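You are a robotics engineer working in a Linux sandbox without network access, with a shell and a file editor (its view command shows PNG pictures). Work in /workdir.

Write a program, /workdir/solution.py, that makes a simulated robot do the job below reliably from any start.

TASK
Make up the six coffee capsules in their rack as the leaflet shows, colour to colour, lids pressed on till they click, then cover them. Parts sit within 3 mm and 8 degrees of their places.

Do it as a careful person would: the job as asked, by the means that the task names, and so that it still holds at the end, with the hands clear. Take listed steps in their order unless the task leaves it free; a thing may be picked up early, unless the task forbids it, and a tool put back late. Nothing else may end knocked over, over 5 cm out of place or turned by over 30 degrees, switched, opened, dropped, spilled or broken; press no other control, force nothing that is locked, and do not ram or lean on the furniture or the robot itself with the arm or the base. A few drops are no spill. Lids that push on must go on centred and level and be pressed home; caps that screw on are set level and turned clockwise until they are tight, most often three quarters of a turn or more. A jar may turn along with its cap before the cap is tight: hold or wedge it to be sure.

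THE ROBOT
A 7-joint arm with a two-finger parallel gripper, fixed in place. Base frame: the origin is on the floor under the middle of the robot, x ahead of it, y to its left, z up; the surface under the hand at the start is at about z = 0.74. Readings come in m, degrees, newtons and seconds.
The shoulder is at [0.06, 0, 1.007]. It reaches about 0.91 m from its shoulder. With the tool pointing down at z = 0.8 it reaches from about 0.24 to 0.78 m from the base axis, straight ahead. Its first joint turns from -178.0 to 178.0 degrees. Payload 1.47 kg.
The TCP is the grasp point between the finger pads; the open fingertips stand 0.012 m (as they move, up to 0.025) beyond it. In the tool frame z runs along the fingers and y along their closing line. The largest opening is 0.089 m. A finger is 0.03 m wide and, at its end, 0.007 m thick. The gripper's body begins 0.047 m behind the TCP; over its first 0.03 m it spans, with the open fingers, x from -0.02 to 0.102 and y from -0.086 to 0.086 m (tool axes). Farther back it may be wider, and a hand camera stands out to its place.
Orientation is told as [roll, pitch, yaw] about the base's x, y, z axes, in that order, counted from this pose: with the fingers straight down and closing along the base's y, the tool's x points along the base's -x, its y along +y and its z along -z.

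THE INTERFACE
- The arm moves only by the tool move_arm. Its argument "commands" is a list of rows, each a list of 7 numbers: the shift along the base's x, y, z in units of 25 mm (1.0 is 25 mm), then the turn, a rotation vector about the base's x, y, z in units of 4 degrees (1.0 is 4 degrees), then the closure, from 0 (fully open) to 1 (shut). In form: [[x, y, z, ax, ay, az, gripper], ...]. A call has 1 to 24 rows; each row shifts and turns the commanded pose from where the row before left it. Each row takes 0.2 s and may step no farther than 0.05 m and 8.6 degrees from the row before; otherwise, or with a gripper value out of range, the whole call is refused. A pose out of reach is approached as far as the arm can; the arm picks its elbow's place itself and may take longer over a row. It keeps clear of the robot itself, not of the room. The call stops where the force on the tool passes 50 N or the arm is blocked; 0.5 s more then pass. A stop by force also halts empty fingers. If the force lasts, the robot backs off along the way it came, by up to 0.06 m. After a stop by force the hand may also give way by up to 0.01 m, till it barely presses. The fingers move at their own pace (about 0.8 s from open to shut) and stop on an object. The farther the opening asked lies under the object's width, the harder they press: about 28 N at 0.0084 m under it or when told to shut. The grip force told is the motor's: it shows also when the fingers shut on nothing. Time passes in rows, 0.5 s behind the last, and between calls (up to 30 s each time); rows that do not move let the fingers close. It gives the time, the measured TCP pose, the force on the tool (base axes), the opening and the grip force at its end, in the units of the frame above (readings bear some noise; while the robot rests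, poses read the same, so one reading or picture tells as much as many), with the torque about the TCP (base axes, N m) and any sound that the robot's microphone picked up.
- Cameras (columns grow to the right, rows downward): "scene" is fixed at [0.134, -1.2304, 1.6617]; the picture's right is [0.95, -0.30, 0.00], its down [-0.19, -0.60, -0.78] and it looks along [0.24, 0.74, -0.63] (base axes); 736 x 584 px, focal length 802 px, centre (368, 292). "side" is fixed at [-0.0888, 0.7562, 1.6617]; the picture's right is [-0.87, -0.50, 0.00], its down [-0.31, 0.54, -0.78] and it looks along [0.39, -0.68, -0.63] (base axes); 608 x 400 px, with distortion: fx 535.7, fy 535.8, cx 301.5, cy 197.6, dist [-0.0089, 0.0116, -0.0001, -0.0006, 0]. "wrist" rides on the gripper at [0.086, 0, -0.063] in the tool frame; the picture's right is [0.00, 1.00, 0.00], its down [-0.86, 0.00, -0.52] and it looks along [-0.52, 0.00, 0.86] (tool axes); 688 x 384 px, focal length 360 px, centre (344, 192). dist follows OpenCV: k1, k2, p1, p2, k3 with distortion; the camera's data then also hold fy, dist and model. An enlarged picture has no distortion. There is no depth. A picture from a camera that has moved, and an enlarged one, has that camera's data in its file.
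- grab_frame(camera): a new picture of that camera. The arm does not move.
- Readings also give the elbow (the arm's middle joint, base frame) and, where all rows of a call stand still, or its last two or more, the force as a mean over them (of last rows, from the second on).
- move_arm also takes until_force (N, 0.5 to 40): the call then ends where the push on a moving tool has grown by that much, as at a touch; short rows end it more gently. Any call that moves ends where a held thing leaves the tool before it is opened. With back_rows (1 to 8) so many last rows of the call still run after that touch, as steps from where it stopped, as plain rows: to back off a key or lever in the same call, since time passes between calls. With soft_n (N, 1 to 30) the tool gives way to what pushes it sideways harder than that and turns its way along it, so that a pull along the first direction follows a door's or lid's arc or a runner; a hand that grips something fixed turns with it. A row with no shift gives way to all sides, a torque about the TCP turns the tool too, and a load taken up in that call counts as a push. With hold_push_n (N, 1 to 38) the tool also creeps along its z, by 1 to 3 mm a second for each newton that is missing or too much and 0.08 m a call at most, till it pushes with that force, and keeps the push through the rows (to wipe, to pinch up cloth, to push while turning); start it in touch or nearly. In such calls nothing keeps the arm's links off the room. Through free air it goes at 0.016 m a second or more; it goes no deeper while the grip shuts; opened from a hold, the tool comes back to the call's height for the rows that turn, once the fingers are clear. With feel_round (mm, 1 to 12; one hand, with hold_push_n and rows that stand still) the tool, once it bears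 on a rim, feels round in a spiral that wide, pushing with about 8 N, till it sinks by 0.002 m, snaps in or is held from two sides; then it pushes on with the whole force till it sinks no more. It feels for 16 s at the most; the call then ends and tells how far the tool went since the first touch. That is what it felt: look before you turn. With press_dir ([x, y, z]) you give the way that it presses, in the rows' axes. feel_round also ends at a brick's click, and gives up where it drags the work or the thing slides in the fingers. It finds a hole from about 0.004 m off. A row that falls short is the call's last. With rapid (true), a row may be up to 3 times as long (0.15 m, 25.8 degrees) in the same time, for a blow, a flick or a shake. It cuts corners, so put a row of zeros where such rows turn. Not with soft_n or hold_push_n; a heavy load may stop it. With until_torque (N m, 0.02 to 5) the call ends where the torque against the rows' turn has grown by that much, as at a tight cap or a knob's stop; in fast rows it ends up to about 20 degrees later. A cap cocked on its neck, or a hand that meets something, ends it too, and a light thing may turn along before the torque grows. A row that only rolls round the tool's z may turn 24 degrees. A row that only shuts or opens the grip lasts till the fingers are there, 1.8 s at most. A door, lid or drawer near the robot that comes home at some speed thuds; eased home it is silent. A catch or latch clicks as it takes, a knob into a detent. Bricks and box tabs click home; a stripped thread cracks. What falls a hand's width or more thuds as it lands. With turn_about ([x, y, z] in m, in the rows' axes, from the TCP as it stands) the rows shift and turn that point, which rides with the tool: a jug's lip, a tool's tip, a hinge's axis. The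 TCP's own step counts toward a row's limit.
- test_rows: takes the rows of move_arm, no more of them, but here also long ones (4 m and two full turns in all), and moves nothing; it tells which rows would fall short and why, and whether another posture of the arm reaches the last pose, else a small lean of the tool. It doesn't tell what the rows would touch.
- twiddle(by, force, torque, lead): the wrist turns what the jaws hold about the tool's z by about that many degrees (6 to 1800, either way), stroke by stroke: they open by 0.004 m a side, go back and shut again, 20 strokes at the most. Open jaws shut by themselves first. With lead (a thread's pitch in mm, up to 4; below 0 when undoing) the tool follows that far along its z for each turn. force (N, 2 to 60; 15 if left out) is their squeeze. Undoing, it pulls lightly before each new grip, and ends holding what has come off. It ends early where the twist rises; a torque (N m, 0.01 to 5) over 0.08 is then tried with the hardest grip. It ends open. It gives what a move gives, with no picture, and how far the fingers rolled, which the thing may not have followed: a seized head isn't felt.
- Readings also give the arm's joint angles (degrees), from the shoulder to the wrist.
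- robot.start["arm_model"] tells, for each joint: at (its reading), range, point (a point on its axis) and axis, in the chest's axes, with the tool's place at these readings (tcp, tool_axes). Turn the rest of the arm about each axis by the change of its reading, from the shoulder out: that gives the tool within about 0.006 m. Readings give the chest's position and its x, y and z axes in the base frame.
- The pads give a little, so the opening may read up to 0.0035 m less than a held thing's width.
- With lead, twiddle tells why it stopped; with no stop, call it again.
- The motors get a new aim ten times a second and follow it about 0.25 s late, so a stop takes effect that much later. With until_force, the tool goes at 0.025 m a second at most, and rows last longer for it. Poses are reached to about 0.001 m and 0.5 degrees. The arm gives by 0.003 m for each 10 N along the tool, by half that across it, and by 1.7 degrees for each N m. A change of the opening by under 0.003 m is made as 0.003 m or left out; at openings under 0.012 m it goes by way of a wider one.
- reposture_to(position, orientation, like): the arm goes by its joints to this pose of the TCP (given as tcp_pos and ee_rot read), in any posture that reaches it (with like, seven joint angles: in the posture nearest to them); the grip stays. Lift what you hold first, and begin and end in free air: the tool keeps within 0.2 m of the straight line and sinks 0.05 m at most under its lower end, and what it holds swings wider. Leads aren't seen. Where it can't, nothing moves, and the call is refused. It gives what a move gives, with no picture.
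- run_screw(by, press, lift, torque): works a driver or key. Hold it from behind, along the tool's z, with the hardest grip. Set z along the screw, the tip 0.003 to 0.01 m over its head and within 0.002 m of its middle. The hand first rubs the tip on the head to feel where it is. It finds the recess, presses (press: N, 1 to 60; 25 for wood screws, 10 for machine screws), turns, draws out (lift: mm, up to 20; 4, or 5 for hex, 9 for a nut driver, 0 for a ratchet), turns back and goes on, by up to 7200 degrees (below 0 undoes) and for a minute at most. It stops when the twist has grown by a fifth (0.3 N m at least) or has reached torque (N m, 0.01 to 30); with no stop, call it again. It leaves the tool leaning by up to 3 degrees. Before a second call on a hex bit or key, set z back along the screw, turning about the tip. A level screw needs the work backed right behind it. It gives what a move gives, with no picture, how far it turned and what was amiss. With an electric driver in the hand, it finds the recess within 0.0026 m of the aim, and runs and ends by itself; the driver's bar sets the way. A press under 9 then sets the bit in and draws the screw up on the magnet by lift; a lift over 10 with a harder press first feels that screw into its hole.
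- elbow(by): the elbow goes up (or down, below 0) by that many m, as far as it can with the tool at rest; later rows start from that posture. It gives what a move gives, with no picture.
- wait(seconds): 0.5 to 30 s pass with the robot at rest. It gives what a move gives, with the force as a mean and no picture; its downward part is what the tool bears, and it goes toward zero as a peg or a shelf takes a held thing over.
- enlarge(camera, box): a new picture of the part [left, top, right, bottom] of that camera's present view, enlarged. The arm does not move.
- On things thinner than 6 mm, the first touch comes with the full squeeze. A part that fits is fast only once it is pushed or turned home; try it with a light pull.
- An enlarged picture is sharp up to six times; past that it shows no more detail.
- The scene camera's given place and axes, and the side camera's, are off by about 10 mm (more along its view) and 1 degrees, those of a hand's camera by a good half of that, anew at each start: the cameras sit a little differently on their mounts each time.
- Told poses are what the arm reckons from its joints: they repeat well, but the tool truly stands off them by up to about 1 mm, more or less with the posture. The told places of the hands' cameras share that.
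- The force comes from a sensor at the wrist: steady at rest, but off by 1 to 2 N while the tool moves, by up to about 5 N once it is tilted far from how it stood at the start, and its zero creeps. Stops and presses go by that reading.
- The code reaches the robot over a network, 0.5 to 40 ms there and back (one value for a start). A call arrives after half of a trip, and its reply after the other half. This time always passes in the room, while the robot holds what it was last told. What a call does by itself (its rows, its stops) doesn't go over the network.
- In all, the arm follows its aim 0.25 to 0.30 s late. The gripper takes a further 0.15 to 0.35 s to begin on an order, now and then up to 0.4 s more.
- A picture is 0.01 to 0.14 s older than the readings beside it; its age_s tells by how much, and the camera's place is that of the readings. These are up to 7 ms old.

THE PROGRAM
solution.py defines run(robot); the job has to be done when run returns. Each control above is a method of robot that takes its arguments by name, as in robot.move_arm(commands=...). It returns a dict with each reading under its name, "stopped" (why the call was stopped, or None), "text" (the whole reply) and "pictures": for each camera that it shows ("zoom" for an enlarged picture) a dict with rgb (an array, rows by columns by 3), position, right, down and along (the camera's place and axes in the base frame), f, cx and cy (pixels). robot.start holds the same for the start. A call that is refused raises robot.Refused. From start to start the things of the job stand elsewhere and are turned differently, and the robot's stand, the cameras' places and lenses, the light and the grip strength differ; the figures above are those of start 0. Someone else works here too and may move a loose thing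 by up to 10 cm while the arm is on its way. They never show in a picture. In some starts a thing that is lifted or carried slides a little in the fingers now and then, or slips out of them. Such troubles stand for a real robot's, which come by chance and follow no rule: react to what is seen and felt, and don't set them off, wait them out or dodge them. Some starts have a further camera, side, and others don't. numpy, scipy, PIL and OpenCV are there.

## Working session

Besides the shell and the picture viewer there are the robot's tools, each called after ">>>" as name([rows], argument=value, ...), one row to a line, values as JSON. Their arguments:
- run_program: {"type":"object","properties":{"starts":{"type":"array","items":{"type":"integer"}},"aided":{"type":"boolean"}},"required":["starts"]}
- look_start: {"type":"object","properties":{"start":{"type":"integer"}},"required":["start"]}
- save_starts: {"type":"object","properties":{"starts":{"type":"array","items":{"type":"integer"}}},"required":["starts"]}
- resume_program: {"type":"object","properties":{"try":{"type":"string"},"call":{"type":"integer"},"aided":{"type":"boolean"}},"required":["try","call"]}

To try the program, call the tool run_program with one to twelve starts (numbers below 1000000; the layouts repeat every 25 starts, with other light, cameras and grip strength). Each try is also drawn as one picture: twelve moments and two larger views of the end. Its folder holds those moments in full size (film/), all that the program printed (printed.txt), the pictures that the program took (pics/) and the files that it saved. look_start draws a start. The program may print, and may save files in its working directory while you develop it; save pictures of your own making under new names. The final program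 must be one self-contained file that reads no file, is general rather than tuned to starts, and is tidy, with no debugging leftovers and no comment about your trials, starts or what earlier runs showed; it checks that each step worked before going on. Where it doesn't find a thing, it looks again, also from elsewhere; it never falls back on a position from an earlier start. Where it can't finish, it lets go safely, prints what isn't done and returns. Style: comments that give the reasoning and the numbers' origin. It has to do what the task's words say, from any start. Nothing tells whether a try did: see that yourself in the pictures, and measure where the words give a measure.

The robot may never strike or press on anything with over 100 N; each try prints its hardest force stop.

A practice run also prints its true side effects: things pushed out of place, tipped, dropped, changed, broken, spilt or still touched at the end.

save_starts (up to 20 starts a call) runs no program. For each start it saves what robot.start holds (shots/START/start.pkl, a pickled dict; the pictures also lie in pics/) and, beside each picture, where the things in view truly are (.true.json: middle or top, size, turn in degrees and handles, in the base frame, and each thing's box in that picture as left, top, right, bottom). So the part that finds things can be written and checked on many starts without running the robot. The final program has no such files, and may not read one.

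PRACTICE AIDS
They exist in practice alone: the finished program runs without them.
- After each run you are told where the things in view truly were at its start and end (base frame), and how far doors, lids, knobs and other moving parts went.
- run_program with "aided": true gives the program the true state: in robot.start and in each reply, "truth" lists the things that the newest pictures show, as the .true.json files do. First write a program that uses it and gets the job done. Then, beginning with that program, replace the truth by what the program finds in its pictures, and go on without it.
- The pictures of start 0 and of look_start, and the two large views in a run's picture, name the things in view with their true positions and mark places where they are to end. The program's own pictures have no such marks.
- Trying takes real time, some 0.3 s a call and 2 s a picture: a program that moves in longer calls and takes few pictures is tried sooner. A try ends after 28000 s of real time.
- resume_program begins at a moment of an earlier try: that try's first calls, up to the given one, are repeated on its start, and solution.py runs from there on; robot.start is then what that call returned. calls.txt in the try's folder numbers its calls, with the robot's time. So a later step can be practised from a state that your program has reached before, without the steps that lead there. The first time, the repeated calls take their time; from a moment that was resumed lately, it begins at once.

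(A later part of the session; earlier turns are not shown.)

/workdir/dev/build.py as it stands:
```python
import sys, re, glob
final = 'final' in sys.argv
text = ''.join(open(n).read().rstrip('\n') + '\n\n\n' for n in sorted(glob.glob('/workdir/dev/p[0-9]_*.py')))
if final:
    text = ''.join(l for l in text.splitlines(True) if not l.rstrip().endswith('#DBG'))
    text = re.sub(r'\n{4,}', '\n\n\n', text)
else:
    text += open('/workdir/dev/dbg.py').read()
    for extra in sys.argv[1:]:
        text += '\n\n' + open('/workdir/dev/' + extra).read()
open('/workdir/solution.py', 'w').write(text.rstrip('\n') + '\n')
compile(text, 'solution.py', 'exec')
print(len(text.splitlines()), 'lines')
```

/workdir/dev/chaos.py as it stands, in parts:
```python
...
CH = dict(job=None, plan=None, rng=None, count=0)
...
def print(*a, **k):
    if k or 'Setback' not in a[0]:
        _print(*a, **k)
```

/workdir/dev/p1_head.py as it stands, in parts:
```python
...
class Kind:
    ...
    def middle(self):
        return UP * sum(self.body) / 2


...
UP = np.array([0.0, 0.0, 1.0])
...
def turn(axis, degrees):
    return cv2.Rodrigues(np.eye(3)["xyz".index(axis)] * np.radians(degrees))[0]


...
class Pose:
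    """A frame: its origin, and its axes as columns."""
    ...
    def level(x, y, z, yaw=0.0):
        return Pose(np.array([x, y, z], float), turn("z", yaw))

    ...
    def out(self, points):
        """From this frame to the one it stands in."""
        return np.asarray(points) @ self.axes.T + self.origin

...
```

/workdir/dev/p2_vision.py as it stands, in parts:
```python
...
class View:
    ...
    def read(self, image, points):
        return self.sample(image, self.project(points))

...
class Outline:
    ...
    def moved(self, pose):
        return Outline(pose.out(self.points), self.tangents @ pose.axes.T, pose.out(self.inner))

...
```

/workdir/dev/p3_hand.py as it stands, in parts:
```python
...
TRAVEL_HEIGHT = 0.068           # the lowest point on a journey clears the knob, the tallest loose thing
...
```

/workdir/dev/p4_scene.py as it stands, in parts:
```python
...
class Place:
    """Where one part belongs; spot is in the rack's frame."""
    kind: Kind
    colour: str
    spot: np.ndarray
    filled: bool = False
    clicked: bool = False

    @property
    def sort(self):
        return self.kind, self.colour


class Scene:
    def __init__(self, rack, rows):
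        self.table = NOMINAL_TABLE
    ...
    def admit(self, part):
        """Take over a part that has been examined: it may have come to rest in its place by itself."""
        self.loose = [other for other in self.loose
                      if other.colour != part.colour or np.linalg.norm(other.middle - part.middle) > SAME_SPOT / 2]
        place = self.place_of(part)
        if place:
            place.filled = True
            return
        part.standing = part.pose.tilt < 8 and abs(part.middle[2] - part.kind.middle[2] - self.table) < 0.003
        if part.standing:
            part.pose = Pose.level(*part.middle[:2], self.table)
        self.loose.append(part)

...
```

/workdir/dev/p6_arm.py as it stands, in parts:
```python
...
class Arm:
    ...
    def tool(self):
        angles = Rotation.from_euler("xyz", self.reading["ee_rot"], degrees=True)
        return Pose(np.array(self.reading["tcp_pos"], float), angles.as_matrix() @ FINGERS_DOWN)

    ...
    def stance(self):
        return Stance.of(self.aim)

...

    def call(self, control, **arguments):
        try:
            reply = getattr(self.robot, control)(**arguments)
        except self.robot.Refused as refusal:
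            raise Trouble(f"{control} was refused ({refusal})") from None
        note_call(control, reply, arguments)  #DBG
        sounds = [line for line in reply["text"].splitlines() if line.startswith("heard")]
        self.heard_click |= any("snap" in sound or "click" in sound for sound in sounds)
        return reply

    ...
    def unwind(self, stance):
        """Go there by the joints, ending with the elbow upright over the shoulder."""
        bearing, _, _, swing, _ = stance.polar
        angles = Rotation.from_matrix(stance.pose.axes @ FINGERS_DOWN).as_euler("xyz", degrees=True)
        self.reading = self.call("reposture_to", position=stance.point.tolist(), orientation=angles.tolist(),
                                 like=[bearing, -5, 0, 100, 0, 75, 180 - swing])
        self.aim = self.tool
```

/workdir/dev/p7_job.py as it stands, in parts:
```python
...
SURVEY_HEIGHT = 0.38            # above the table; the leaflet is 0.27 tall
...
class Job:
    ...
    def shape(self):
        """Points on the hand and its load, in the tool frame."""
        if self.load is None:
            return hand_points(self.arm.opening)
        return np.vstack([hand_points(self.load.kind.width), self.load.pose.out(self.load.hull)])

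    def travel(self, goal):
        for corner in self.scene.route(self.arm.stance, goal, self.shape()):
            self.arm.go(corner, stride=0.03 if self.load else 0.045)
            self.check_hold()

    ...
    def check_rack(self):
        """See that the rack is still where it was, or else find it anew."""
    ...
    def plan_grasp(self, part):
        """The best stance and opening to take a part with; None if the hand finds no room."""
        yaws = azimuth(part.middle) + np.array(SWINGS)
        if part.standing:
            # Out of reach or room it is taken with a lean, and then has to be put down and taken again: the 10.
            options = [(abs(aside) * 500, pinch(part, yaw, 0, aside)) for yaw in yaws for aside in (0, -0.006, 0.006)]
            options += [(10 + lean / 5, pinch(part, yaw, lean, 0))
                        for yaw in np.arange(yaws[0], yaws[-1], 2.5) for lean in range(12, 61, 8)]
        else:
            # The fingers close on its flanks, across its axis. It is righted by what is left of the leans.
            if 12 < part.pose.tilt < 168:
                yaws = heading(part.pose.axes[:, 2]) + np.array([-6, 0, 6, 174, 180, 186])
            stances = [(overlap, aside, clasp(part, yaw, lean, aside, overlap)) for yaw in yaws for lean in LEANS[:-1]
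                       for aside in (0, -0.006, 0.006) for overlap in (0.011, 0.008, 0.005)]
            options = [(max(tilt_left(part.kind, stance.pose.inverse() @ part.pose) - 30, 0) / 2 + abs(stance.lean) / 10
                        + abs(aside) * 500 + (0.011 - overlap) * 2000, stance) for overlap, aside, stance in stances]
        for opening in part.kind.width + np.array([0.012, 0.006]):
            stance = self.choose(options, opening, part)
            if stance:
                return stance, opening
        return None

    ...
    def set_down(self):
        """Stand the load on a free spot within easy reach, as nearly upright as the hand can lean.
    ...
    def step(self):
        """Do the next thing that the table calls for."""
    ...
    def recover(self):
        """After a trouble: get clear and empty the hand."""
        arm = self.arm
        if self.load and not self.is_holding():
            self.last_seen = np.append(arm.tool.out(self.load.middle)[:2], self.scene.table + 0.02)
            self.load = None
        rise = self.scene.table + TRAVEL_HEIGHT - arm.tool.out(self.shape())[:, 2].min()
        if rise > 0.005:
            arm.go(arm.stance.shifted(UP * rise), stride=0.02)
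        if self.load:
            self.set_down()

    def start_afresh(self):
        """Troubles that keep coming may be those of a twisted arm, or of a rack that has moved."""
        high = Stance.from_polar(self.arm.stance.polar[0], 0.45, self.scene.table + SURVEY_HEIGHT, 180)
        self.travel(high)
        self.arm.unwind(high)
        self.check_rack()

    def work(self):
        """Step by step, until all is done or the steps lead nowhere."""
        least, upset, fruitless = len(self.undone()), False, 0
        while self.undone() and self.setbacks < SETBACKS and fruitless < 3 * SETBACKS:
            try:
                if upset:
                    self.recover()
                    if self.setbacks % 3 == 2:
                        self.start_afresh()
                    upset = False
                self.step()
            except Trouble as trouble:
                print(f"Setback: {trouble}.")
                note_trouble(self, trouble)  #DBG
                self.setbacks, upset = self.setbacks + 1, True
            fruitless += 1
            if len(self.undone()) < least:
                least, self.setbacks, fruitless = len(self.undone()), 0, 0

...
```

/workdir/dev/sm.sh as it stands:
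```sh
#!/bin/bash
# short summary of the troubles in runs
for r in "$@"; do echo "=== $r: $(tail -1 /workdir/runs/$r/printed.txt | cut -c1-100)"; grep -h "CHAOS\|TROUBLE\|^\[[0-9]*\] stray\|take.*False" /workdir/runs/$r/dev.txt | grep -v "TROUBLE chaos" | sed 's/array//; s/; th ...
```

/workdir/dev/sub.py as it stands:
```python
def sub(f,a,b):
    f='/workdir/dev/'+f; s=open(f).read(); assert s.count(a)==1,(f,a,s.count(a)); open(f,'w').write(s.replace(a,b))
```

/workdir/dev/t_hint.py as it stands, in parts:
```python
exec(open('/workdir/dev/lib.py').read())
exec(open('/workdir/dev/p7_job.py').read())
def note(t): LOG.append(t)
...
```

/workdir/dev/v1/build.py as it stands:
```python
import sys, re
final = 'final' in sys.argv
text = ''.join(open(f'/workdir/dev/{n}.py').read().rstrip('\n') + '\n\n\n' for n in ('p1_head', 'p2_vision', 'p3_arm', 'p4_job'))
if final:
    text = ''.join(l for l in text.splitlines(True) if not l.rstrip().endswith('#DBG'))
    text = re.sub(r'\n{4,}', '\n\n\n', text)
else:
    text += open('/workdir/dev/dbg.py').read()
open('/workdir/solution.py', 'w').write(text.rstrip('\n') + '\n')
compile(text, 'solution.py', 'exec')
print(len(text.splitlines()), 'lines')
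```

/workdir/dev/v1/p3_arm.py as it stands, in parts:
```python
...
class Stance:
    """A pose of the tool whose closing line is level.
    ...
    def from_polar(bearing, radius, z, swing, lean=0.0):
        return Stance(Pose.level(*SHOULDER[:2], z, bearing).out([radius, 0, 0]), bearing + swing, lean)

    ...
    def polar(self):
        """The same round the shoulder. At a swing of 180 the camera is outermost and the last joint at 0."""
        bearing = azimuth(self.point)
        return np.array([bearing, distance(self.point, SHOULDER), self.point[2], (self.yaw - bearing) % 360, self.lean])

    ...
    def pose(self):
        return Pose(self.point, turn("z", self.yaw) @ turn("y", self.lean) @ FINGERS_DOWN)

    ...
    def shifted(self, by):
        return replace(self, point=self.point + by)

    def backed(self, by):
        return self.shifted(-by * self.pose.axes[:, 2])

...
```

```bash
cd /workdir/dev && python3 - <<'E'
from sub import sub
sub('p4_scene.py','''        part.standing = part.pose.tilt < 8 and abs(part.middle[2] - part.kind.middle[2] - self.table) < 0.003
        if part.standing:
            part.pose = Pose.level(*part.middle[:2], self.table)
''','''        on_table = abs(part.middle[2] - part.kind.middle[2] - self.table) < 0.003
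        part.standing = on_table and part.pose.tilt < 8
        if part.standing:
            part.pose = Pose.level(*part.middle[:2], self.table)
        elif on_table and part.pose.tilt > 150:
            # So low it can only be flat on its head, though its plain underside shows that poorly.
            part.pose = Pose.level(*part.middle[:2], self.table + part.kind.body[1]) @ Pose(np.zeros(3), turn("x", 180))
''')
sub('p7_job.py','''                       for aside in (0, -0.006, 0.006) for overlap in (0.011, 0.008, 0.005)]''','''                       for aside in (0, -0.005, 0.005, -0.009, 0.009) for overlap in (0.011, 0.008, 0.005)]''')
sub('p6_arm.py','''    def call(self, control, **arguments):''','''    @property
    def is_twisted(self):
        """Whether the elbow has drifted far to one side, or the wrist is turning over."""
        _, _, upper_arm, _, forearm, wrist, _ = self.reading["joint angles"]
        return abs(upper_arm) > 60 or abs(forearm) > 60 or wrist < 0

    def call(self, control, **arguments):''')
sub('p7_job.py','''        if self.load:
            self.set_down()

    def start_afresh(self):
        """Troubles that keep coming may be those of a twisted arm, or of a rack that has moved."""
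        high = Stance.from_polar(self.arm.stance.polar[0], 0.45, self.scene.table + SURVEY_HEIGHT, 180)
        self.travel(high)
        self.arm.unwind(high)
        self.check_rack()
''','''        if self.load:
            self.untwist()
            self.set_down()

    def untwist(self):
        """Steep leans wind the arm up toward its joints' stops; high above the table it can unwind."""
        arm = self.arm
        if not arm.is_twisted:
            return
        high = Stance.from_polar(arm.stance.polar[0], 0.45, self.scene.table + SURVEY_HEIGHT, 180)
        try:
            self.travel(high)
        except Trouble:
            # A joint is at its stop already. The way by the joints may dip by 0.05, so there has to be room for that.
            if self.load or arm.tool.out(self.shape())[:, 2].min() < self.scene.table + TRAVEL_HEIGHT + 0.05:
                raise
        arm.unwind(high)
''')
sub('p7_job.py','''                    if self.setbacks % 3 == 2:
                        self.start_afresh()
                    upset = False
                self.step()''','''                self.untwist()
                # Troubles that keep coming may be those of a rack that has moved.
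                if upset and self.setbacks % 3 == 2:
                    self.check_rack()
                upset = False
                self.step()''')
E
python3 build.py chaos.py && grep -n "^SEED" chaos.py
```

```text
1973 lines
4:SEED = 2
```

```bash
cd /workdir/dev && sed -i 's/^SEED = 2/SEED = 3/' chaos.py && python3 build.py chaos.py
```

```text
1973 lines
```

>>> run_program(starts=[25,27,31,32,33,35], aided=true)

```text
start 25: the program ran to its end; ended at 708 s after 527 calls; force stops 0; side effects: none; picture: runs/021_start25/film.png
truly, at the start (base frame, m): red capsule cup middle [0.425, 0.173, 0.753], turned 86.0 degrees; red coffee pad middle [0.322, 0.054, 0.749], turned 12.0 degrees; red capsule cup middle [0.569, -0.007, 0.753], turned 32.0 degrees; red coffee pad middle [0.628, 0.064, 0.749], turned -147.0 degrees; gold capsule cup middle [0.438, 0.031, 0.753], turned -86.0 degrees; gold coffee pad middle [0.227, -0.245, 0.749], turned 164.0 degrees; gold capsule cup middle [0.287, -0.09, 0.753], turned -67.0 degrees; gold coffee pad middle [0.356, 0.109, 0.749], turned -95.0 degrees; teal capsule cup middle [0.503, 0.159, 0.753], turned -46.0 degrees; teal coffee pad middle [0.397, 0.275, 0.749], turned -163.0 degrees; teal capsule cup middle [0.593, -0.192, 0.753], turned 50.0 degrees; teal coffee pad middle [0.377, -0.012, 0.749], turned -59.0 degrees; clear cover middle [0.536, -0.569, 0.769], turned 87.0 degrees; red capsule lid middle [0.431, -0.394, 0.745], turned 23.0 degrees; red capsule lid middle [0.306, -0.398, 0.745], turned 90.0 degrees; gold capsule lid middle [0.308, -0.487, 0.745], turned -178.0 degrees
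truly, at the end (base frame, m): 
The hand could not be withdrawn: the arm fell short.
Not done: teal lid, gold lid, red lid, teal lid, gold lid, red lid, cover.

start 27: the program ran to its end; ended at 1091 s after 828 calls; force stops 0; side effects: none; picture: runs/021_start27/film.png
truly, at the start (base frame, m): red capsule cup middle [0.319, -0.065, 0.753], turned -180.0 degrees; red coffee pad middle [0.303, 0.218, 0.749], turned 61.0 degrees; red capsule cup middle [0.506, 0.156, 0.753], turned 82.0 degrees; red coffee pad middle [0.672, 0.203, 0.749], turned 9.0 degrees; gold capsule cup middle [0.453, 0.038, 0.753], turned 166.0 degrees; gold coffee pad middle [0.474, -0.357, 0.749], turned -16.0 degrees; gold capsule cup middle [0.487, 0.22, 0.753], turned 5.0 degrees; gold coffee pad middle [0.582, 0.151, 0.749], turned 97.0 degrees; teal capsule cup middle [0.553, 0.058, 0.753], turned -69.0 degrees; teal coffee pad middle [0.376, 0.0, 0.749], turned -125.0 degrees; teal capsule cup middle [0.509, -0.011, 0.753], turned 98.0 degrees; teal coffee pad middle [0.37, -0.179, 0.749], turned -139.0 degrees; clear cover middle [0.7, -0.475, 0.769], turned 76.0 degrees; red capsule lid middle [0.354, -0.545, 0.745], turned 161.0 degrees; red capsule lid middle [0.349, -0.398, 0.745], turned -133.0 degrees; gold capsule lid middle [0.399, -0.634, 0.745], turned 93.0 degrees
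truly, at the end (base frame, m): red capsule cup middle [0.525, -0.134, 0.763], turned -175.0 degrees; red coffee pad middle [0.524, -0.134, 0.763], turned 81.0 degrees; red capsule cup middle [0.465, -0.134, 0.763], turned 44.0 degrees; red coffee pad middle [0.464, -0.134, 0.763], turned -30.0 degrees; gold capsule cup middle [0.525, -0.2, 0.763], turned 138.0 degrees; gold coffee pad middle [0.465, -0.2, 0.763], turned -2.0 degrees; gold capsule cup middle [0.466, -0.2, 0.763], turned -47.0 degrees; gold coffee pad middle [0.524, -0.2, 0.763], turned 53.0 degrees; teal capsule cup middle [0.524, -0.266, 0.763], turned -104.0 degrees; teal coffee pad middle [0.525, -0.265, 0.763], turned -151.0 degrees; teal capsule cup middle [0.466, -0.266, 0.763], turned -13.0 degrees; teal coffee pad middle [0.465, -0.266, 0.763], turned -156.0 degrees; clear cover middle [0.496, -0.199, 0.779], turned 90.0 degrees; red capsule lid middle [0.465, -0.134, 0.775], turned -176.0 degrees; red capsule lid middle [0.525, -0.134, 0.775], turned -94.0 degrees; gold capsule lid middle [0.466, -0.2, 0.775], turned 43.0 degrees
Done: six cups, pads and clicked lids are in the rack, under the cover.

start 31: the program ran to its end; ended at 1090 s after 836 calls; force stops 0; side effects: none; picture: runs/021_start31/film.png
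truly, at the start (base frame, m): red capsule cup middle [0.224, 0.351, 0.753], turned -98.0 degrees; red coffee pad middle [0.352, 0.509, 0.749], turned 33.0 degrees; red capsule cup middle [0.302, 0.568, 0.753], turned -15.0 degrees; red coffee pad middle [0.106, 0.466, 0.749], turned -171.0 degrees; gold capsule cup middle [0.35, 0.8, 0.753], turned 33.0 degrees; gold coffee pad middle [0.263, 0.466, 0.749], turned -19.0 degrees; gold capsule cup middle [0.08, 0.716, 0.753], turned -103.0 degrees; gold coffee pad middle [0.256, 0.402, 0.749], turned -51.0 degrees; teal capsule cup middle [0.321, 0.249, 0.753], turned 10.0 degrees; teal coffee pad middle [0.115, 0.597, 0.749], turned 156.0 degrees; teal capsule cup middle [0.279, 0.667, 0.753], turned 74.0 degrees; teal coffee pad middle [0.252, 0.726, 0.749], turned 132.0 degrees; clear cover middle [0.616, 0.25, 0.769], turned -137.0 degrees; red capsule lid middle [0.412, 0.233, 0.745], turned 14.0 degrees; red capsule lid middle [0.773, 0.15, 0.745], turned -37.0 degrees; gold capsule lid middle [0.492, 0.121, 0.745], turned 125.0 degrees
truly, at the end (base frame, m): red capsule cup middle [0.431, 0.454, 0.763], turned -113.0 degrees; red coffee pad middle [0.389, 0.41, 0.763], turned 25.0 degrees; red capsule cup middle [0.389, 0.412, 0.763], turned -31.0 degrees; red coffee pad middle [0.431, 0.454, 0.763], turned 150.0 degrees; gold capsule cup middle [0.435, 0.364, 0.763], turned -141.0 degrees; gold coffee pad middle [0.434, 0.363, 0.763], turned -39.0 degrees; gold capsule cup middle [0.477, 0.406, 0.763], turned -123.0 degrees; gold coffee pad middle [0.477, 0.406, 0.763], turned -71.0 degrees; teal capsule cup middle [0.523, 0.36, 0.763], turned -53.0 degrees; teal coffee pad middle [0.523, 0.36, 0.763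], turned 111.0 degrees; teal capsule cup middle [0.481, 0.318, 0.763], turned 39.0 degrees; teal coffee pad middle [0.481, 0.318, 0.763], turned 94.0 degrees; clear cover middle [0.457, 0.386, 0.779], turned -45.0 degrees; red capsule lid middle [0.431, 0.454, 0.775], turned 34.0 degrees; red capsule lid middle [0.389, 0.412, 0.775], turned 3.0 degrees; gold capsule lid middle [0.477, 0.406, 0.775], turned 153.0 degrees
Done: six cups, pads and clicked lids are in the rack, under the cover.

start 32: the program ran to its end; ended at 819 s after 654 calls; force stops 0; side effects: none; picture: runs/021_start32/film.png
truly, at the start (base frame, m): red capsule cup middle [0.221, 0.372, 0.753], turned 68.0 degrees; red coffee pad middle [0.167, 0.328, 0.749], turned 162.0 degrees; red capsule cup middle [0.235, 0.567, 0.753], turned 77.0 degrees; red coffee pad middle [0.291, 0.537, 0.749], turned 41.0 degrees; gold capsule cup middle [0.37, 0.193, 0.753], turned 9.0 degrees; gold coffee pad middle [0.366, 0.483, 0.749], turned -46.0 degrees; gold capsule cup middle [0.415, 0.673, 0.753], turned 66.0 degrees; gold coffee pad middle [0.475, 0.44, 0.749], turned -33.0 degrees; teal capsule cup middle [0.427, 0.496, 0.753], turned -172.0 degrees; teal coffee pad middle [0.161, 0.472, 0.749], turned -36.0 degrees; teal capsule cup middle [0.099, 0.66, 0.753], turned -78.0 degrees; teal coffee pad middle [0.2, 0.431, 0.749], turned -63.0 degrees; clear cover middle [0.8, 0.187, 0.769], turned 116.0 degrees; red capsule lid middle [0.568, 0.031, 0.745], turned -100.0 degrees; red capsule lid middle [0.273, 0.235, 0.745], turned 176.0 degrees; gold capsule lid middle [0.487, 0.047, 0.745], turned 158.0 degrees
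truly, at the end (base frame, m): red capsule cup middle [0.431, 0.382, 0.763], turned 48.0 degrees; red coffee pad middle [0.431, 0.382, 0.763], turned 136.0 degrees; red capsule cup middle [0.389, 0.34, 0.763], turned 53.0 degrees; red coffee pad middle [0.389, 0.34, 0.763], turned 15.0 degrees; gold capsule cup middle [0.477, 0.336, 0.763], turned 16.0 degrees; gold coffee pad middle [0.478, 0.336, 0.763], turned -61.0 degrees; gold capsule cup middle [0.435, 0.294, 0.763], turned 39.0 degrees; gold coffee pad middle [0.434, 0.294, 0.763], turned -41.0 degrees; teal capsule cup middle [0.525, 0.289, 0.763], turned 167.0 degrees; teal coffee pad middle [0.481, 0.247, 0.763], turned -82.0 degrees; teal capsule cup middle [0.481, 0.247, 0.763], turned -135.0 degrees; teal coffee pad middle [0.525, 0.289, 0.763], turned -113.0 degrees; clear cover middle [0.457, 0.315, 0.779], turned 135.0 degrees; red capsule lid middle [0.389, 0.34, 0.775], turned -56.0 degrees; red capsule lid middle [0.431, 0.382, 0.775], turned 175.0 degrees; gold capsule lid middle [0.477, 0.336, 0.775], turned -171.0 degrees
Done: six cups, pads and clicked lids are in the rack, under the cover.

start 33: the program ran to its end; ended at 1110 s after 741 calls; force stops 0; side effects: none; picture: runs/021_start33/film.png
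truly, at the start (base frame, m): red capsule cup middle [0.392, 0.51, 0.753], turned 54.0 degrees; red coffee pad middle [0.464, 0.573, 0.749], turned -30.0 degrees; red capsule cup middle [0.29, 0.472, 0.753], turned -126.0 degrees; red coffee pad middle [0.302, 0.66, 0.749], turned -57.0 degrees; gold capsule cup middle [0.338, 0.415, 0.753], turned -135.0 degrees; gold coffee pad middle [0.308, 0.372, 0.749], turned -40.0 degrees; gold capsule cup middle [0.31, 0.745, 0.753], turned 110.0 degrees; gold coffee pad middle [0.198, 0.465, 0.749], turned 96.0 degrees; teal capsule cup middle [0.209, 0.687, 0.753], turned 38.0 degrees; teal coffee pad middle [0.258, 0.397, 0.749], turned -51.0 degrees; teal capsule cup middle [0.237, 0.332, 0.753], turned 96.0 degrees; teal coffee pad middle [0.358, 0.614, 0.749], turned -2.0 degrees; clear cover middle [0.67, 0.226, 0.769], turned 52.0 degrees; red capsule lid middle [0.622, 0.017, 0.745], turned -123.0 degrees; red capsule lid middle [0.623, 0.409, 0.745], turned 123.0 degrees; gold capsule lid middle [0.566, 0.124, 0.745], turned 142.0 degrees
truly, at the end (base frame, m): red capsule cup middle [0.424, 0.375, 0.763], turned 43.0 degrees; red coffee pad middle [0.466, 0.418, 0.763], turned -37.0 degrees; red capsule cup middle [0.466, 0.417, 0.763], turned -145.0 degrees; red coffee pad middle [0.425, 0.375, 0.763], turned -77.0 degrees; gold capsule cup middle [0.512, 0.371, 0.763], turned -153.0 degrees; gold coffee pad middle [0.513, 0.372, 0.763], turned -61.0 degrees; gold capsule cup middle [0.471, 0.329, 0.763], turned 79.0 degrees; gold coffee pad middle [0.47, 0.328, 0.763], turned 81.0 degrees; teal capsule cup middle [0.517, 0.282, 0.763], turned -5.0 degrees; teal coffee pad middle [0.56, 0.324, 0.763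], turned -82.0 degrees; teal capsule cup middle [0.56, 0.324, 0.763], turned 67.0 degrees; teal coffee pad middle [0.518, 0.281, 0.763], turned -34.0 degrees; clear cover middle [0.67, 0.226, 0.769], turned 52.0 degrees; red capsule lid middle [0.622, 0.017, 0.745], turned -123.0 degrees; red capsule lid middle [0.623, 0.409, 0.745], turned 123.0 degrees; gold capsule lid middle [0.566, 0.124, 0.745], turned 142.0 degrees
Not done: teal lid, gold lid, red lid, teal lid, gold lid, red lid, cover.

start 35: the program ran to its end; ended at 1412 s after 1012 calls; force stops 0; side effects: none; picture: runs/021_start35/film.png
truly, at the start (base frame, m): red capsule cup middle [0.571, 0.373, 0.753], turned 31.0 degrees; red coffee pad middle [0.298, 0.279, 0.749], turned -64.0 degrees; red capsule cup middle [0.241, 0.418, 0.753], turned 151.0 degrees; red coffee pad middle [0.062, 0.449, 0.749], turned 91.0 degrees; gold capsule cup middle [0.354, 0.353, 0.753], turned 7.0 degrees; gold coffee pad middle [0.129, 0.389, 0.749], turned -69.0 degrees; gold capsule cup middle [0.263, 0.531, 0.753], turned 102.0 degrees; gold coffee pad middle [0.514, 0.467, 0.749], turned -151.0 degrees; teal capsule cup middle [0.376, 0.521, 0.753], turned -85.0 degrees; teal coffee pad middle [0.163, 0.47, 0.749], turned 162.0 degrees; teal capsule cup middle [0.28, 0.373, 0.753], turned 151.0 degrees; teal coffee pad middle [0.403, 0.589, 0.749], turned 76.0 degrees; clear cover middle [0.81, 0.171, 0.769], turned -59.0 degrees; red capsule lid middle [0.644, 0.29, 0.745], turned -108.0 degrees; red capsule lid middle [0.634, 0.093, 0.745], turned 93.0 degrees; gold capsule lid middle [0.418, 0.082, 0.745], turned -120.0 degrees
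truly, at the end (base frame, m): red capsule cup middle [0.423, 0.305, 0.763], turned -15.0 degrees; red coffee pad middle [0.466, 0.347, 0.763], turned -73.0 degrees; red capsule cup middle [0.467, 0.347, 0.763], turned 124.0 degrees; red coffee pad middle [0.423, 0.304, 0.763], turned 43.0 degrees; gold capsule cup middle [0.512, 0.3, 0.763], turned -12.0 degrees; gold coffee pad middle [0.512, 0.301, 0.763], turned -109.0 degrees; gold capsule cup middle [0.47, 0.258, 0.763], turned 66.0 degrees; gold coffee pad middle [0.469, 0.257, 0.763], turned -135.0 degrees; teal capsule cup middle [0.517, 0.211, 0.763], turned -117.0 degrees; teal coffee pad middle [0.56, 0.253, 0.763], turned 165.0 degrees; teal capsule cup middle [0.56, 0.254, 0.763], turned 88.0 degrees; teal coffee pad middle [0.517, 0.211, 0.763], turned 38.0 degrees; clear cover middle [0.81, 0.171, 0.769], turned -59.0 degrees; red capsule lid middle [0.342, 0.449, 0.745], turned -141.0 degrees; red capsule lid middle [0.467, 0.347, 0.775], turned 2.0 degrees; gold capsule lid middle [0.47, 0.258, 0.775], turned -89.0 degrees
Not done: red lid, cover.
```

```bash
cd /workdir/dev && ./sm.sh 021_start25 021_start33 021_start35 | cut -c1-120
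```

```text
=== 021_start25: Not done: teal lid, gold lid, red lid, teal lid, gold lid, red lid, cover.
[57] CHAOS late dropped gold cup at [56. 7. 86.]
[74] CHAOS down dropped gold cup at [30. 0. 63.]
[88] stray gold cup 0.76 at [30. 0. 1.] tilt 0 mouth 0.61 truth (([-0.1, -0.1, 0.7]), 0)
[148] CHAOS late dropped gold cup at [-30. 0. 87.]
[158] stray gold cup 0.70 at [-74. -46. 3.] tilt 90 mouth 0.06 truth (([0.4, 0.2, 1.9]), 90)
[158] == take gold cup False
[186] stray gold cup 0.90 at [ 67. 183. -10.] tilt 180 mouth 0.76 truth (([ 0.2, -0.4, 1.4]), 180)
[236] TROUBLE the gold cup does not go into its place (tool in rack [-33. 1. 35.])
[259] stray gold cup 0.84 at [ 94. 208. -6.] tilt 90 mouth 0.15 truth (([-0.9, -0.3, 2.1]), 90)
[327] CHAOS late dropped red pad at [30. 66. 82.]
[390] CHAOS late dropped red pad at [30. 66. 82.]
[424] CHAOS down dropped teal pad at [-30. -67. 54.]
[435] stray teal pad 0.68 at [-30. -65. 0.] tilt 0 mouth 1.11 truth (([ 0.5, -0.5, 1.4]), 0)
[463] CHAOS any dropped teal lid at [ 19. -90. 73.]
[478] CHAOS any dropped red lid at [-137. 59. 72.]
[496] CHAOS late dropped red lid at [30. 66. 72.]
[506] stray red lid 0.91 at [ 25. 173. -17.] tilt 167 mouth -0.15 truth (([0.3, 0.3, 0.5]), 180)
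[506] == take red lid False
[519] TROUBLE the arm stopped on its way (stopped in row 1: the arm was blocked (arm near the robot's body)) (tool in ra
[521] TROUBLE the arm fell short (tool in rack [-23. 255. 110.])
[522] TROUBLE the arm fell short (tool in rack [-22. 255. 110.])
[523] TROUBLE the arm fell short (tool in rack [-22. 255. 110.])
[524] TROUBLE the arm fell short (tool in rack [-22. 255. 110.])
[525] TROUBLE the arm fell short (tool in rack [-22. 255. 110.])
[526] TROUBLE the arm fell short (tool in rack [-22. 255. 110.])
=== 021_start33: Not done: teal lid, gold lid, red lid, teal lid, gold lid, red lid, cover.
[84] TROUBLE the fingers missed the red cup (tool in rack [-57. 228. 99.])
[94] stray red cup 0.81 at [ 20. 259. -9.] tilt 5 mouth 1.08 truth (([0.4, 0.3, 1.3]), 0)
[140] CHAOS down dropped teal cup at [-29. -66. 54.]
[151] stray teal cup 0.83 at [-30. -66. 1.] tilt 0 mouth 1.12 truth (([ 0.3, -0.6, 1.1]), 0)
[228] CHAOS late dropped gold pad at [-29. -0. 82.]
[241] stray gold pad 0.20 at [-134. -10. 58.] tilt 45 mouth 0.51 truth (([ 31. , 46. , -59.8]), 0)
[241] TROUBLE the gold pad is no longer where it was (tool in rack [-86. 18. 97.])
[253] stray gold pad 0.15 at [-162. 29. -24.] tilt 65 mouth -0.06 truth (([78.2, 39.1, 21.7]), 0)
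[260] stray gold pad 0.16 at [-162. 27. -23.] tilt 73 mouth -0.08 truth (([76.3, 40.7, 21.4]), 0)
[280] stray gold pad 0.41 at [-80. 2. -3.] tilt 1 mouth 0.49 truth (([0.6, 0.4, 1.5]), 0)
[280] TROUBLE the gold pad is no longer where it was (tool in rack [-88. 19. 97.])
[290] stray gold pad 0.46 at [-80. 2. -3.] tilt 5 mouth 0.27 truth (([1. , 0.2, 1.4]), 0)
[290] == take gold pad False
[379] CHAOS any dropped gold lid at [-132. 127. 73.]
[389] stray gold lid 0.86 at [-150. 24. -17.] tilt 169 mouth 0.00 truth (([ 197.6, -137.3, 1.2]), 0)
[389] == take gold lid False
[414] stray gold lid 0.88 at [-65. 203. -17.] tilt 170 mouth 0.09 truth (([ 263.8, -324.4, 1.3]), 0)
[414] == take gold lid False
[439] stray gold lid 0.87 at [-65. 203. -18.] tilt 166 mouth 0.19 truth (([ 264.1, -324.4, 2.6]), 0)
[439] == take gold lid False
[464] stray gold lid 0.89 at [-55. 198. -18.] tilt 171 mouth 0.19 truth (([ 253.6, -327.6, 1.9]), 0)
[464] == take gold lid False
[489] stray gold lid 0.88 at [-41. 219. -17.] tilt 168 mouth -0.09 truth (([ 258.2, -352.7, 1. ]), 0)
[489] == take gold lid False
[514] stray gold lid 0.90 at [-38. 218. -19.] tilt 173 mouth 0.22 truth (([ 255.5, -353.3, 3.3]), 0)
[514] == take gold lid False
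[539] stray gold lid 0.87 at [-43. 225. -17.] tilt 171 mouth -0.01 truth (([ 264. , -354.7, 1.4]), 0)
[539] == take gold lid False
[564] stray gold lid 0.88 at [-39. 216. -17.] tilt 170 mouth -0.06 truth (([ 254.6, -351.4, 0.9]), 0)
[564] == take gold lid False
[589] stray gold lid 0.88 at [-45. 213. -18.] tilt 173 mouth 0.12 truth (([ 256.8, -344.9, 2. ]), 0)
[589] == take gold lid False
[614] stray gold lid 0.89 at [-37. 220. -18.] tilt 170 mouth 0.17 truth (([ 256.7, -356.1, 2. ]), 0)
[614] == take gold lid False
[639] stray gold lid 0.88 at [-37. 219. -18.] tilt 166 mouth 0.19 truth (([ 256.1, -355.4, 1.7]), 0)
[639] == take gold lid False
[664] stray gold lid 0.88 at [-40. 220. -18.] tilt 173 mouth 0.11 truth (([ 258.3, -353.9, 2.1]), 0)
[664] == take gold lid False
[689] stray gold lid 0.90 at [-41. 222. -18.] tilt 173 mouth -0.04 truth (([ 260.8, -354.2, 2.2]), 0)
[689] == take gold lid False
[714] stray gold lid 0.87 at [-45. 213. -18.] tilt 167 mouth 0.12 truth (([ 256.8, -345.5, 1.7]), 0)
[714] == take gold lid False
[739] stray gold lid 0.87 at [-40. 218. -17.] tilt 171 mouth 0.05 truth (([ 257. , -352.6, 1.3]), 0)
=== 021_start35: Not done: red lid, cover.
[158] CHAOS any dropped red cup at [-30. 66. 85.]
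[168] stray red cup 0.86 at [-29. 86. 12.] tilt 4 mouth 1.12 truth (([0.1, 0.2, 1.6]), 0)
[168] == take red cup False
[191] TROUBLE the fingers missed the red cup (tool in rack [-42. 176. 98.])
[204] stray red cup 0.83 at [ 51. 187. -10.] tilt 3 mouth 1.07 truth (([1.3, 0.1, 2.1]), 0)
[247] CHAOS late dropped gold pad at [30. 0. 82.]
[278] CHAOS late dropped teal pad at [ 56. -59. 82.]
[386] CHAOS any dropped gold lid at [-81. 2. 72.]
[431] CHAOS down dropped teal lid at [ 30. -66. 49.]
[442] stray teal lid 0.92 at [ 30. -66. 13.] tilt 3 mouth 0.44 truth None
[470] CHAOS late dropped teal lid at [-31. -66. 72.]
[485] CHAOS late dropped teal lid at [-24. -68. 72.]
[498] stray teal lid 0.86 at [-39. -80. 13.] tilt 29 mouth 0.53 truth None
[498] == take teal lid False
[555] CHAOS late dropped red lid at [31. 92. 72.]
[570] CHAOS any dropped red lid at [30. 66. 71.]
[586] stray red lid 0.87 at [ 28. 127. -13.] tilt 18 mouth -0.03 truth (([0.2, 0.1, 1.4]), 16)
[615] CHAOS down dropped red lid at [30. 66. 49.]
[626] stray red lid 0.92 at [31. 66. 13.] tilt 2 mouth -0.05 truth (([ 0.3, -1.2, 2. ]), 0)
[650] CHAOS any dropped red lid at [-29. 66. 72.]
[660] stray red lid 0.93 at [-38. 120. -12.] tilt 159 mouth -0.05 truth (([ 0.5, -0.3, 1.4]), 161)
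[660] == take red lid False
[685] stray red lid 0.89 at [ 1. 200. -17.] tilt 167 mouth -0.05 truth None
[685] == take red lid False
[710] stray red lid 0.90 at [ 14. 225. -17.] tilt 163 mouth -0.10 truth None
[710] == take red lid False
[735] stray red lid 0.91 at [ 12. 220. -17.] tilt 165 mouth -0.18 truth (([1. , 0.3, 0.7]), 180)
[735] == take red lid False
[760] stray red lid 0.91 at [ 16. 221. -17.] tilt 165 mouth -0.22 truth (([ 1.5, -0.2, 1.1]), 180)
[760] == take red lid False
[785] stray red lid 0.90 at [ 16. 216. -17.] tilt 164 mouth -0.24 truth (([ 0.4, -0.1, 0.5]), 180)
[785] == take red lid False
[810] stray red lid 0.90 at [ 15. 223. -16.] tilt 164 mouth -0.26 truth (([ 0.1, 0.6, -0.2]), 180)
[810] == take red lid False
[835] stray red lid 0.90 at [ 13. 225. -16.] tilt 161 mouth -0.24 truth (([ 0.8, 0.2, -0.4]), 180)
[835] == take red lid False
[860] stray red lid 0.90 at [ 9. 218. -17.] tilt 163 mouth -0.21 truth None
[860] == take red lid False
[885] stray red lid 0.90 at [ 17. 221. -16.] tilt 163 mouth -0.21 truth None
[885] == take red lid False
[910] stray red lid 0.89 at [ 16. 216. -17.] tilt 170 mouth -0.09 truth (([ 1.1, -0.6, 1.1]), 180)
[910] == take red lid False
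[935] stray red lid 0.90 at [ 17. 223. -16.] tilt 161 mouth -0.18 truth (([ 0.3, 0.4, -0.2]), 180)
[935] == take red lid False
[960] stray red lid 0.90 at [ 17. 221. -16.] tilt 164 mouth -0.19 truth (([ 0.3, 0.4, -0.2]), 180)
[960] == take red lid False
[985] stray red lid 0.90 at [ 16. 218. -17.] tilt 162 mouth -0.18 truth (([ 0.6, -0.1, 0.9]), 180)
[985] == take red lid False
[1010] stray red lid 0.88 at [ 14. 225. -17.] tilt 167 mouth -0.02 truth (([ 0.3, -0.2, 0.6]), 180)
```

```bash
cd /workdir/dev && grep -A2 "take.*lid False" /workdir/runs/021_start35/dev.txt | tail -12 | cut -c1-150; grep -A2 "take.*lid False" /workdir/runs/021_start33/dev.txt | head -8 | cut -c1-150;  awk -F'[][]' '$2>=506 && $2<=522' /workdir/runs/021_start25/calls_dev.txt | cut -c1-300;  awk -F'[][]' '$2>=935 && $2<=950' /workdir/runs/021_start35/calls_dev.txt | cut -c1-200
```

```text
--
[935] == take red lid False
[935]    stance [57.568, 0.531, 0.767, 180.0, -20.0] cost 47.5 room 0.063
[941]    stance [57.383, 0.494, 0.767, 180.0, 50.0] cost 55.1 room 0.039
--
[960] == take red lid False
[960]    stance [57.357, 0.53, 0.767, 180.0, -20.0] cost 47.5 room 0.061
[966]    stance [57.383, 0.494, 0.766, 180.0, 50.0] cost 55.1 room 0.038
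--
[985] == take red lid False
[985]    stance [57.061, 0.529, 0.767, 180.0, -20.0] cost 47.5 room 0.058
[991]    stance [57.383, 0.494, 0.766, 180.0, 50.0] cost 55.1 room 0.038
[389] == take gold lid False
[389]    stance [40.361, 0.403, 0.767, 149.912, -20.0] cost 47.8 room 0.014
[395]    stance [61.281, 0.474, 0.766, 180.0, 50.0] cost 55.6 room 0.029
--
[414] == take gold lid False
[414]    stance [61.622, 0.508, 0.767, 180.0, -20.0] cost 47.5 room 0.050
[420]    stance [61.281, 0.474, 0.766, 180.0, 50.0] cost 55.1 room 0.029
--
[507] t 679.9 rows 8 {} p [0.494, -0.0365, 0.8456] rot [0.0, -20.0, 156.4] F [0.9, -0.4, 0.0] T [0.05, 0.13, 0.01] gap 0.0517 0.0 q [-27.1, 18.3, 21.1, 114.4, -0.5, 67.6, 18.1] []
[508] t 680.7 rows 1 {} p [0.4933, -0.0368, 0.8422] rot [0.0, -19.9, 156.3] F [0.2, -0.3, -0.2] T [0.02, 0.04, 0.0] gap 0.0517 0.1 q [-27.1, 18.4, 21.0, 114.8, -0.6, 67.0, 18.1] []
[509] t 681.8 rows 2 {} p [0.4796, -0.0303, 0.8004] rot [0.0, -19.9, 156.2] F [0.6, -0.1, -0.3] T [0.01, 0.11, 0.01] gap 0.0517 0.1 q [-26.4, 20.5, 20.5, 119.9, -1.2, 59.8, 18.6] []
[510] t 684.0 rows 8 {'until_force': 4} p [0.4687, -0.0261, 0.767] rot [0.0, -19.9, 156.3] F [0.5, -0.9, -0.1] T [0.11, 0.08, -0.02] gap 0.0517 0.0 q [-25.7, 23.0, 19.8, 123.2, -2.0, 54.2, 19.1] []
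[511] t 685.9 rows 1 {} p [0.4687, -0.0262, 0.7681] rot [0.0, -20.1, 156.2] F [-0.1, -0.7, 2.8] T [0.06, 0.05, -0.03] gap 0.0391 16.9 q [-25.7, 23.0, 19.8, 123.0, -2.0, 54.4, 19.1] []
[512] t 687.3 rows 4 {} p [0.4687, -0.026, 0.8359] rot [-0.1, -20.0, 156.3] F [0.2, -0.8, -0.4] T [0.1, 0.05, -0.03] gap 0.0391 16.7 q [-26.5, 14.6, 20.7, 121.1, 1.2, 64.2, 17.6] []
[513] t 690.9 rows 12 {} p [0.4831, 0.0644, 0.8341] rot [-0.5, 49.9, -171.8] F [0.0, 0.1, -0.4] T [-0.02, -0.03, -0.01] gap 0.0391 16.4 q [-118.1, -25.0, 121.7, 166.5, -19.0, -54.2, 26.7] []
[514] t 693.9 rows 12 {'until_force': 4} p [0.4835, 0.0645, 0.7738] rot [-0.5, 49.9, -171.8] F [0.5, 0.1, -0.3] T [-0.01, 0.03, 0.0] gap 0.0391 16.9 q [-127.3, -45.4, 134.4, 160.9, -14.5, -68.0, 34.8] []
[515] t 696.0 rows 9 {'until_force': 4} p [0.4835, 0.0642, 0.7677] rot [-0.4, 49.9, -171.8] F [0.7, -0.2, 0.0] T [0.0, 0.06, 0.03] gap 0.0391 16.7 q [-127.8, -47.2, 135.3, 160.3, -13.8, -69.0, 35.3] ['stopped in row 8: the force on the tool changed by as much as was asked; the commanded pos']
[516] t 697.3 rows 1 {} p [0.4831, 0.064, 0.7676] rot [0.5, 49.9, -171.0] F [0.1, 0.0, -0.5] T [0.0, -0.04, 0.0] gap 0.0483 0.0 q [-127.2, -47.3, 135.2, 160.4, -13.2, -68.9, 35.0] []
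[517] t 698.5 rows 3 {} p [0.4599, 0.0611, 0.7865] rot [0.6, 49.9, -171.0] F [0.2, -0.2, -0.8] T [0.03, -0.06, 0.03] gap 0.0483 0.1 q [-123.9, -42.5, 131.8, 166.2, -14.2, -69.3, 33.2] []
[518] t 700.0 rows 2 {} p [0.4222, 0.0557, 0.8195] rot [0.5, 49.9, -171.0] F [0.4, 0.2, -0.9] T [0.0, -0.05, -0.01] gap 0.0483 0.1 q [-141.0, -20.0, 149.1, 176.7, -6.1, -64.4, 10.8] []
[519] t 701.0 rows 7 {} p [0.4226, 0.0556, 0.8193] rot [0.5, 49.9, -171.0] F [0.5, 0.4, -0.6] T [-0.03, -0.01, -0.02] gap 0.0483 0.1 q [-145.5, -19.3, 153.7, 176.7, -5.0, -64.3, 9.0] ["stopped in row 1: the arm was blocked (arm near the robot's body); the commanded pose is n"]
[520] t 702.1 rows 1 {} p [0.4228, 0.0553, 0.834] rot [0.6, 49.9, -171.0] F [0.3, -0.2, -0.6] T [0.03, -0.04, 0.03] gap 0.0483 0.0 q [-148.4, -11.5, 156.9, 178.3, -2.8, -58.9, 4.8] []
[521] t 703.1 rows 7 {} p [0.4224, 0.0553, 0.8709] rot [0.0, 50.0, -171.4] F [0.9, 0.1, -1.2] T [0.01, -0.03, 0.0] gap 0.0483 0.1 q [-150.2, 7.4, 160.5, 181.1, 4.3, -44.2, -3.8] ['out of reach, approached as far as the arm can: row 1 (row 1: the arm would meet the robot']
[522] t 703.9 rows 6 {} p [0.4225, 0.0553, 0.871] rot [0.0, 49.9, -171.4] F [0.3, 0.1, -0.9] T [0.0, -0.06, -0.01] gap 0.0483 0.0 q [-150.2, 7.6, 160.5, 181.0, 4.4, -44.0, -3.9] ['out of reach, approached as far as the arm can: row 1 (row 1: the arm would meet the robot']
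[936] t 1291.8 rows 11 {} p [0.3595, 0.4716, 0.863] rot [-0.3, -20.0, -122.6] F [-0.4, 0.0, -0.1] T [-0.03, -0.07, -0.02] gap 0.0524 0.0 q [52.4, 40.3, 7.4, 75.1, -4.0, 84.8, 2.6] []
[937] t 1292.5 rows 1 {} p [0.3593, 0.4721, 0.8432] rot [-0.3, -20.0, -122.1] F [-0.3, 0.0, 0.2] T [-0.01, -0.06, -0.02] gap 0.0524 0.1 q [52.4, 41.6, 7.5, 76.4, -4.4, 82.3, 2.4] []
[938] t 1293.6 rows 2 {} p [0.3505, 0.4585, 0.7996] rot [0.0, -19.9, -122.2] F [-0.5, -0.2, 0.4] T [0.02, -0.07, -0.03] gap 0.0524 0.0 q [52.0, 41.2, 7.5, 84.6, -4.8, 74.5, 2.8] []
[939] t 1295.5 rows 7 {'until_force': 4} p [0.3446, 0.4481, 0.7661] rot [0.0, -19.9, -122.2] F [-0.4, 0.1, 0.1] T [-0.03, -0.07, 0.0] gap 0.0524 0.0 q [51.8, 42.0, 7.4, 89.2, -5.2, 69.1, 3.1] []
[940] t 1296.7 rows 1 {} p [0.3454, 0.4491, 0.768] rot [0.0, -19.8, -122.4] F [0.5, 0.2, 2.6] T [0.0, -0.05, -0.02] gap 0.0389 18.0 q [51.8, 41.9, 7.4, 89.1, -5.1, 69.1, 3.2] []
[941] t 1298.1 rows 4 {} p [0.3443, 0.4487, 0.8345] rot [-0.1, -19.9, -122.4] F [-0.8, -0.4, -0.3] T [0.01, -0.11, -0.01] gap 0.0389 17.9 q [51.3, 36.1, 8.2, 87.1, -4.5, 77.0, 3.0] []
[942] t 1300.8 rows 10 {} p [0.3261, 0.4156, 0.8349] rot [-0.1, 50.3, -122.7] F [2.8, 0.3, -0.9] T [0.1, 0.22, 0.21] gap 0.0389 17.7 q [68.1, 19.2, -12.1, 155.4, -4.6, -44.7, 5.9] []
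[943] t 1304.0 rows 13 {'until_force': 4} p [0.3263, 0.4165, 0.7741] rot [-0.1, 50.2, -122.6] F [2.5, 0.2, -0.6] T [0.08, 0.21, 0.19] gap 0.0389 17.9 q [66.5, 34.2, -10.1, 150.8, -3.8, -54.9, 7.0] []
[944] t 1306.2 rows 9 {'until_force': 4} p [0.326, 0.4162, 0.7674] rot [-0.1, 50.2, -122.6] F [2.1, 0.3, 0.1] T [0.06, 0.19, 0.17] gap 0.0389 18.3 q [66.3, 35.9, -9.8, 150.2, -3.7, -56.0, 7.1] ['stopp
[945] t 1307.5 rows 1 {} p [0.326, 0.4162, 0.7674] rot [-0.1, 50.2, -122.6] F [2.6, 0.6, -0.7] T [0.05, 0.2, 0.18] gap 0.0491 0.1 q [66.3, 35.9, -9.8, 150.2, -3.7, -56.0, 7.1] []
[946] t 1308.7 rows 3 {} p [0.3139, 0.3965, 0.786] rot [-0.1, 50.2, -122.6] F [2.7, 0.2, -0.8] T [0.1, 0.22, 0.21] gap 0.0491 0.1 q [66.6, 30.4, -10.1, 156.1, -3.7, -56.4, 6.2] []
[947] t 1309.7 rows 2 {} p [0.2929, 0.3637, 0.8181] rot [-0.1, 50.2, -122.6] F [2.7, 0.0, -0.9] T [0.13, 0.21, 0.21] gap 0.0491 0.0 q [67.3, 19.8, -10.7, 165.6, -3.1, -55.4, 4.4] []
[948] t 1311.6 rows 7 {} p [0.2936, 0.3641, 1.1194] rot [0.2, 49.8, -122.4] F [2.5, 0.1, -0.6] T [0.1, 0.18, 0.18] gap 0.0491 0.1 q [50.6, -41.5, 6.8, 150.6, 11.5, 21.1, -8.5] []
[949] t 1313.6 rows 7 {} p [0.3033, 0.3786, 1.1202] rot [0.1, 0.2, -122.6] F [0.5, -0.1, -0.6] T [0.01, 0.07, -0.04] gap 0.0491 0.0 q [43.1, -4.9, 13.4, 97.1, 1.1, 87.5, -1.0] []
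[950] t 1314.6 rows 0 {} p [0.3028, 0.3791, 1.1193] rot [0.1, 0.0, -122.6] F [0.2, 0.1, -0.2] T [-0.03, 0.02, -0.04] gap 0.0491 0.0 q [56.3, -4.7, 1.0, 97.2, 0.0, 87.5, 0.0] []
```

```bash
cd /workdir/dev && cat > ik.py <<'E'
exec(open('/workdir/dev/lib.py').read())
S=pickle.load(open(sorted(glob.glob('/workdir/shots/*/start.pkl'))[0],'rb')); M=S['arm_model']
AT=np.array(M['at']); RG=np.array(M['range']); PT=np.array(M['point']); AX=np.array(M['axis']); CH=np.array(S['chest position'])
def fk(q):
    P=Pose(np.zeros(3),np.eye(3)); pts=[]
    for k in range(7):
        pts.append(P.out(PT[k])+CH)
        R=cv2.Rodrigues(AX[k]*np.radians(q[k]-AT[k]))[0]; P=P@Pose(PT[k]-R@PT[k],R)
    T=P@Pose(np.array(M['tcp']),np.array(M['tool_axes']).T)
    return Pose(T.origin+CH,T.axes),np.array(pts)
def ik(pose,q0,q3=0):
    def f(q):
        T,_=fk(q); return np.r_[(T.origin-pose.origin)*100,Rotation.from_matrix(T.axes@pose.axes.T).as_rotvec()*10,(q[2]-q3)*0.01]
    r=least_squares(f,q0); return r.x,r.cost
if __name__=='__main__':
    print(RG.tolist()); T,p=fk(S['joint angles']); print(T.origin,S['tcp_pos'],T.axes.round(2))
    for radius in (0.42,0.5,0.6):
      for swing in (180,150,120,90,60):
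        q=np.array([0,20,0,110,0,50,180-swing],float); out=[]
        for lean in list(range(0,71,5)):
            st=Stance.from_polar(0,radius,0.77,swing,lean); q,c=ik(st.pose,q)
        qb,_=ik(st.backed(0.08).shifted(UP*0.05).pose,q)
        print(radius,swing,q.round(),round(c,3),'backed',qb.round(),'z',(fk(q)[1][3:,2]-0.74).round(2))
E
python3 ik.py
```

```text
[[-175.0, 175.0], [-116.0, 118.0], [-175.0, 175.0], [-3.0, 181.0], [-175.0, 175.0], [-95.0, 178.0], [-175.0, 175.0]]
[ 0.25820757 -0.26541405  1.01583098] [0.2585, -0.2653, 1.0157] [[-1. -0. -0.]
 [-0.  1. -0.]
 [ 0. -0. -1.]]
0.42 180 [  -0.   59.   -0.  153.   -0. -102.   -0.] 0.0 backed [  -0.   46.    0.  174.   -0. -110.   -0.] z [0.37 0.04 0.04 0.08]
0.42 150 [  22.   21.   -0.  154. -126.   67.  176.] 0.0 backed [  36.   -5.    0.  167. -107.   64.  162.] z [0.52 0.19 0.19 0.08]
0.42 120 [ 29.  29.   0. 137. -86.  70. 165.] 0.0 backed [ 42.  15.   0. 140. -70.  77. 155.] z [0.5  0.18 0.18 0.08]
0.42 90 [ 28.  40.   0. 115. -57.  83. 158.] 0.0 backed [ 37.  34.  -0. 109. -49.  94. 151.] z [0.46 0.18 0.18 0.08]
0.42 60 [ 21.  53.  -0.  90. -37. 100. 157.] 0.0 backed [ 27.  55.  -0.  71. -35. 116. 150.] z [0.4  0.18 0.18 0.08]
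0.5 180 [ -0.  55.  -0. 142.  -0. -87.   0.] 0.0 backed [ -0.  38.   0. 164.  -0. -91.  -0.] z [0.39 0.04 0.04 0.08]
0.5 150 [  16.   27.    0.  141. -130.   62.  170.] 0.0 backed [  26.    5.   -0.  154. -116.   60.  161.] z [0.5  0.18 0.18 0.08]
0.5 120 [ 24.  36.  -0. 124. -88.  69. 158.] 0.0 backed [ 35.  23.   0. 128. -76.  75. 150.] z [0.47 0.18 0.18 0.08]
0.5 90 [ 24.  49.  -0.  98. -59.  86. 150.] 0.0 backed [ 32.  44.  -0.  91. -53.  96. 143.] z [0.42 0.18 0.18 0.08]
0.5 60 [ 20.  67.   0.  62. -40. 110. 148.] 0.0 backed [ 26.  83.  -5.  22. -41. 129. 131.] z [0.33 0.17 0.17 0.08]
0.6 180 [ -0.  56.   0. 125.  -0. -71.   0.] 0.0 backed [ -0.  37.  -0. 148.  -0. -75.   0.] z [0.39 0.04 0.04 0.08]
0.6 150 [  12.   37.   -0.  121. -130.   54.  162.] 0.0 backed [  19.   18.   -0.  136. -120.   55.  156.] z [0.47 0.18 0.18 0.08]
0.6 120 [ 19.  46.   0. 104. -89.  67. 148.] 0.0 backed [ 28.  34.  -0. 110. -79.  73. 142.] z [0.43 0.17 0.17 0.08]
0.6 90 [ 21.  64.   0.  69. -61.  91. 137.] 0.0 backed [ 28.  63.  -0.  60. -58. 101. 131.] z [0.35 0.17 0.17 0.08]
0.6 60 [ 22.  89. -19.  22. -32. 110. 129.] 1.875 backed [ 30.  83. -30.  22. -24. 107. 123.] z [0.22 0.18 0.18 0.09]
```

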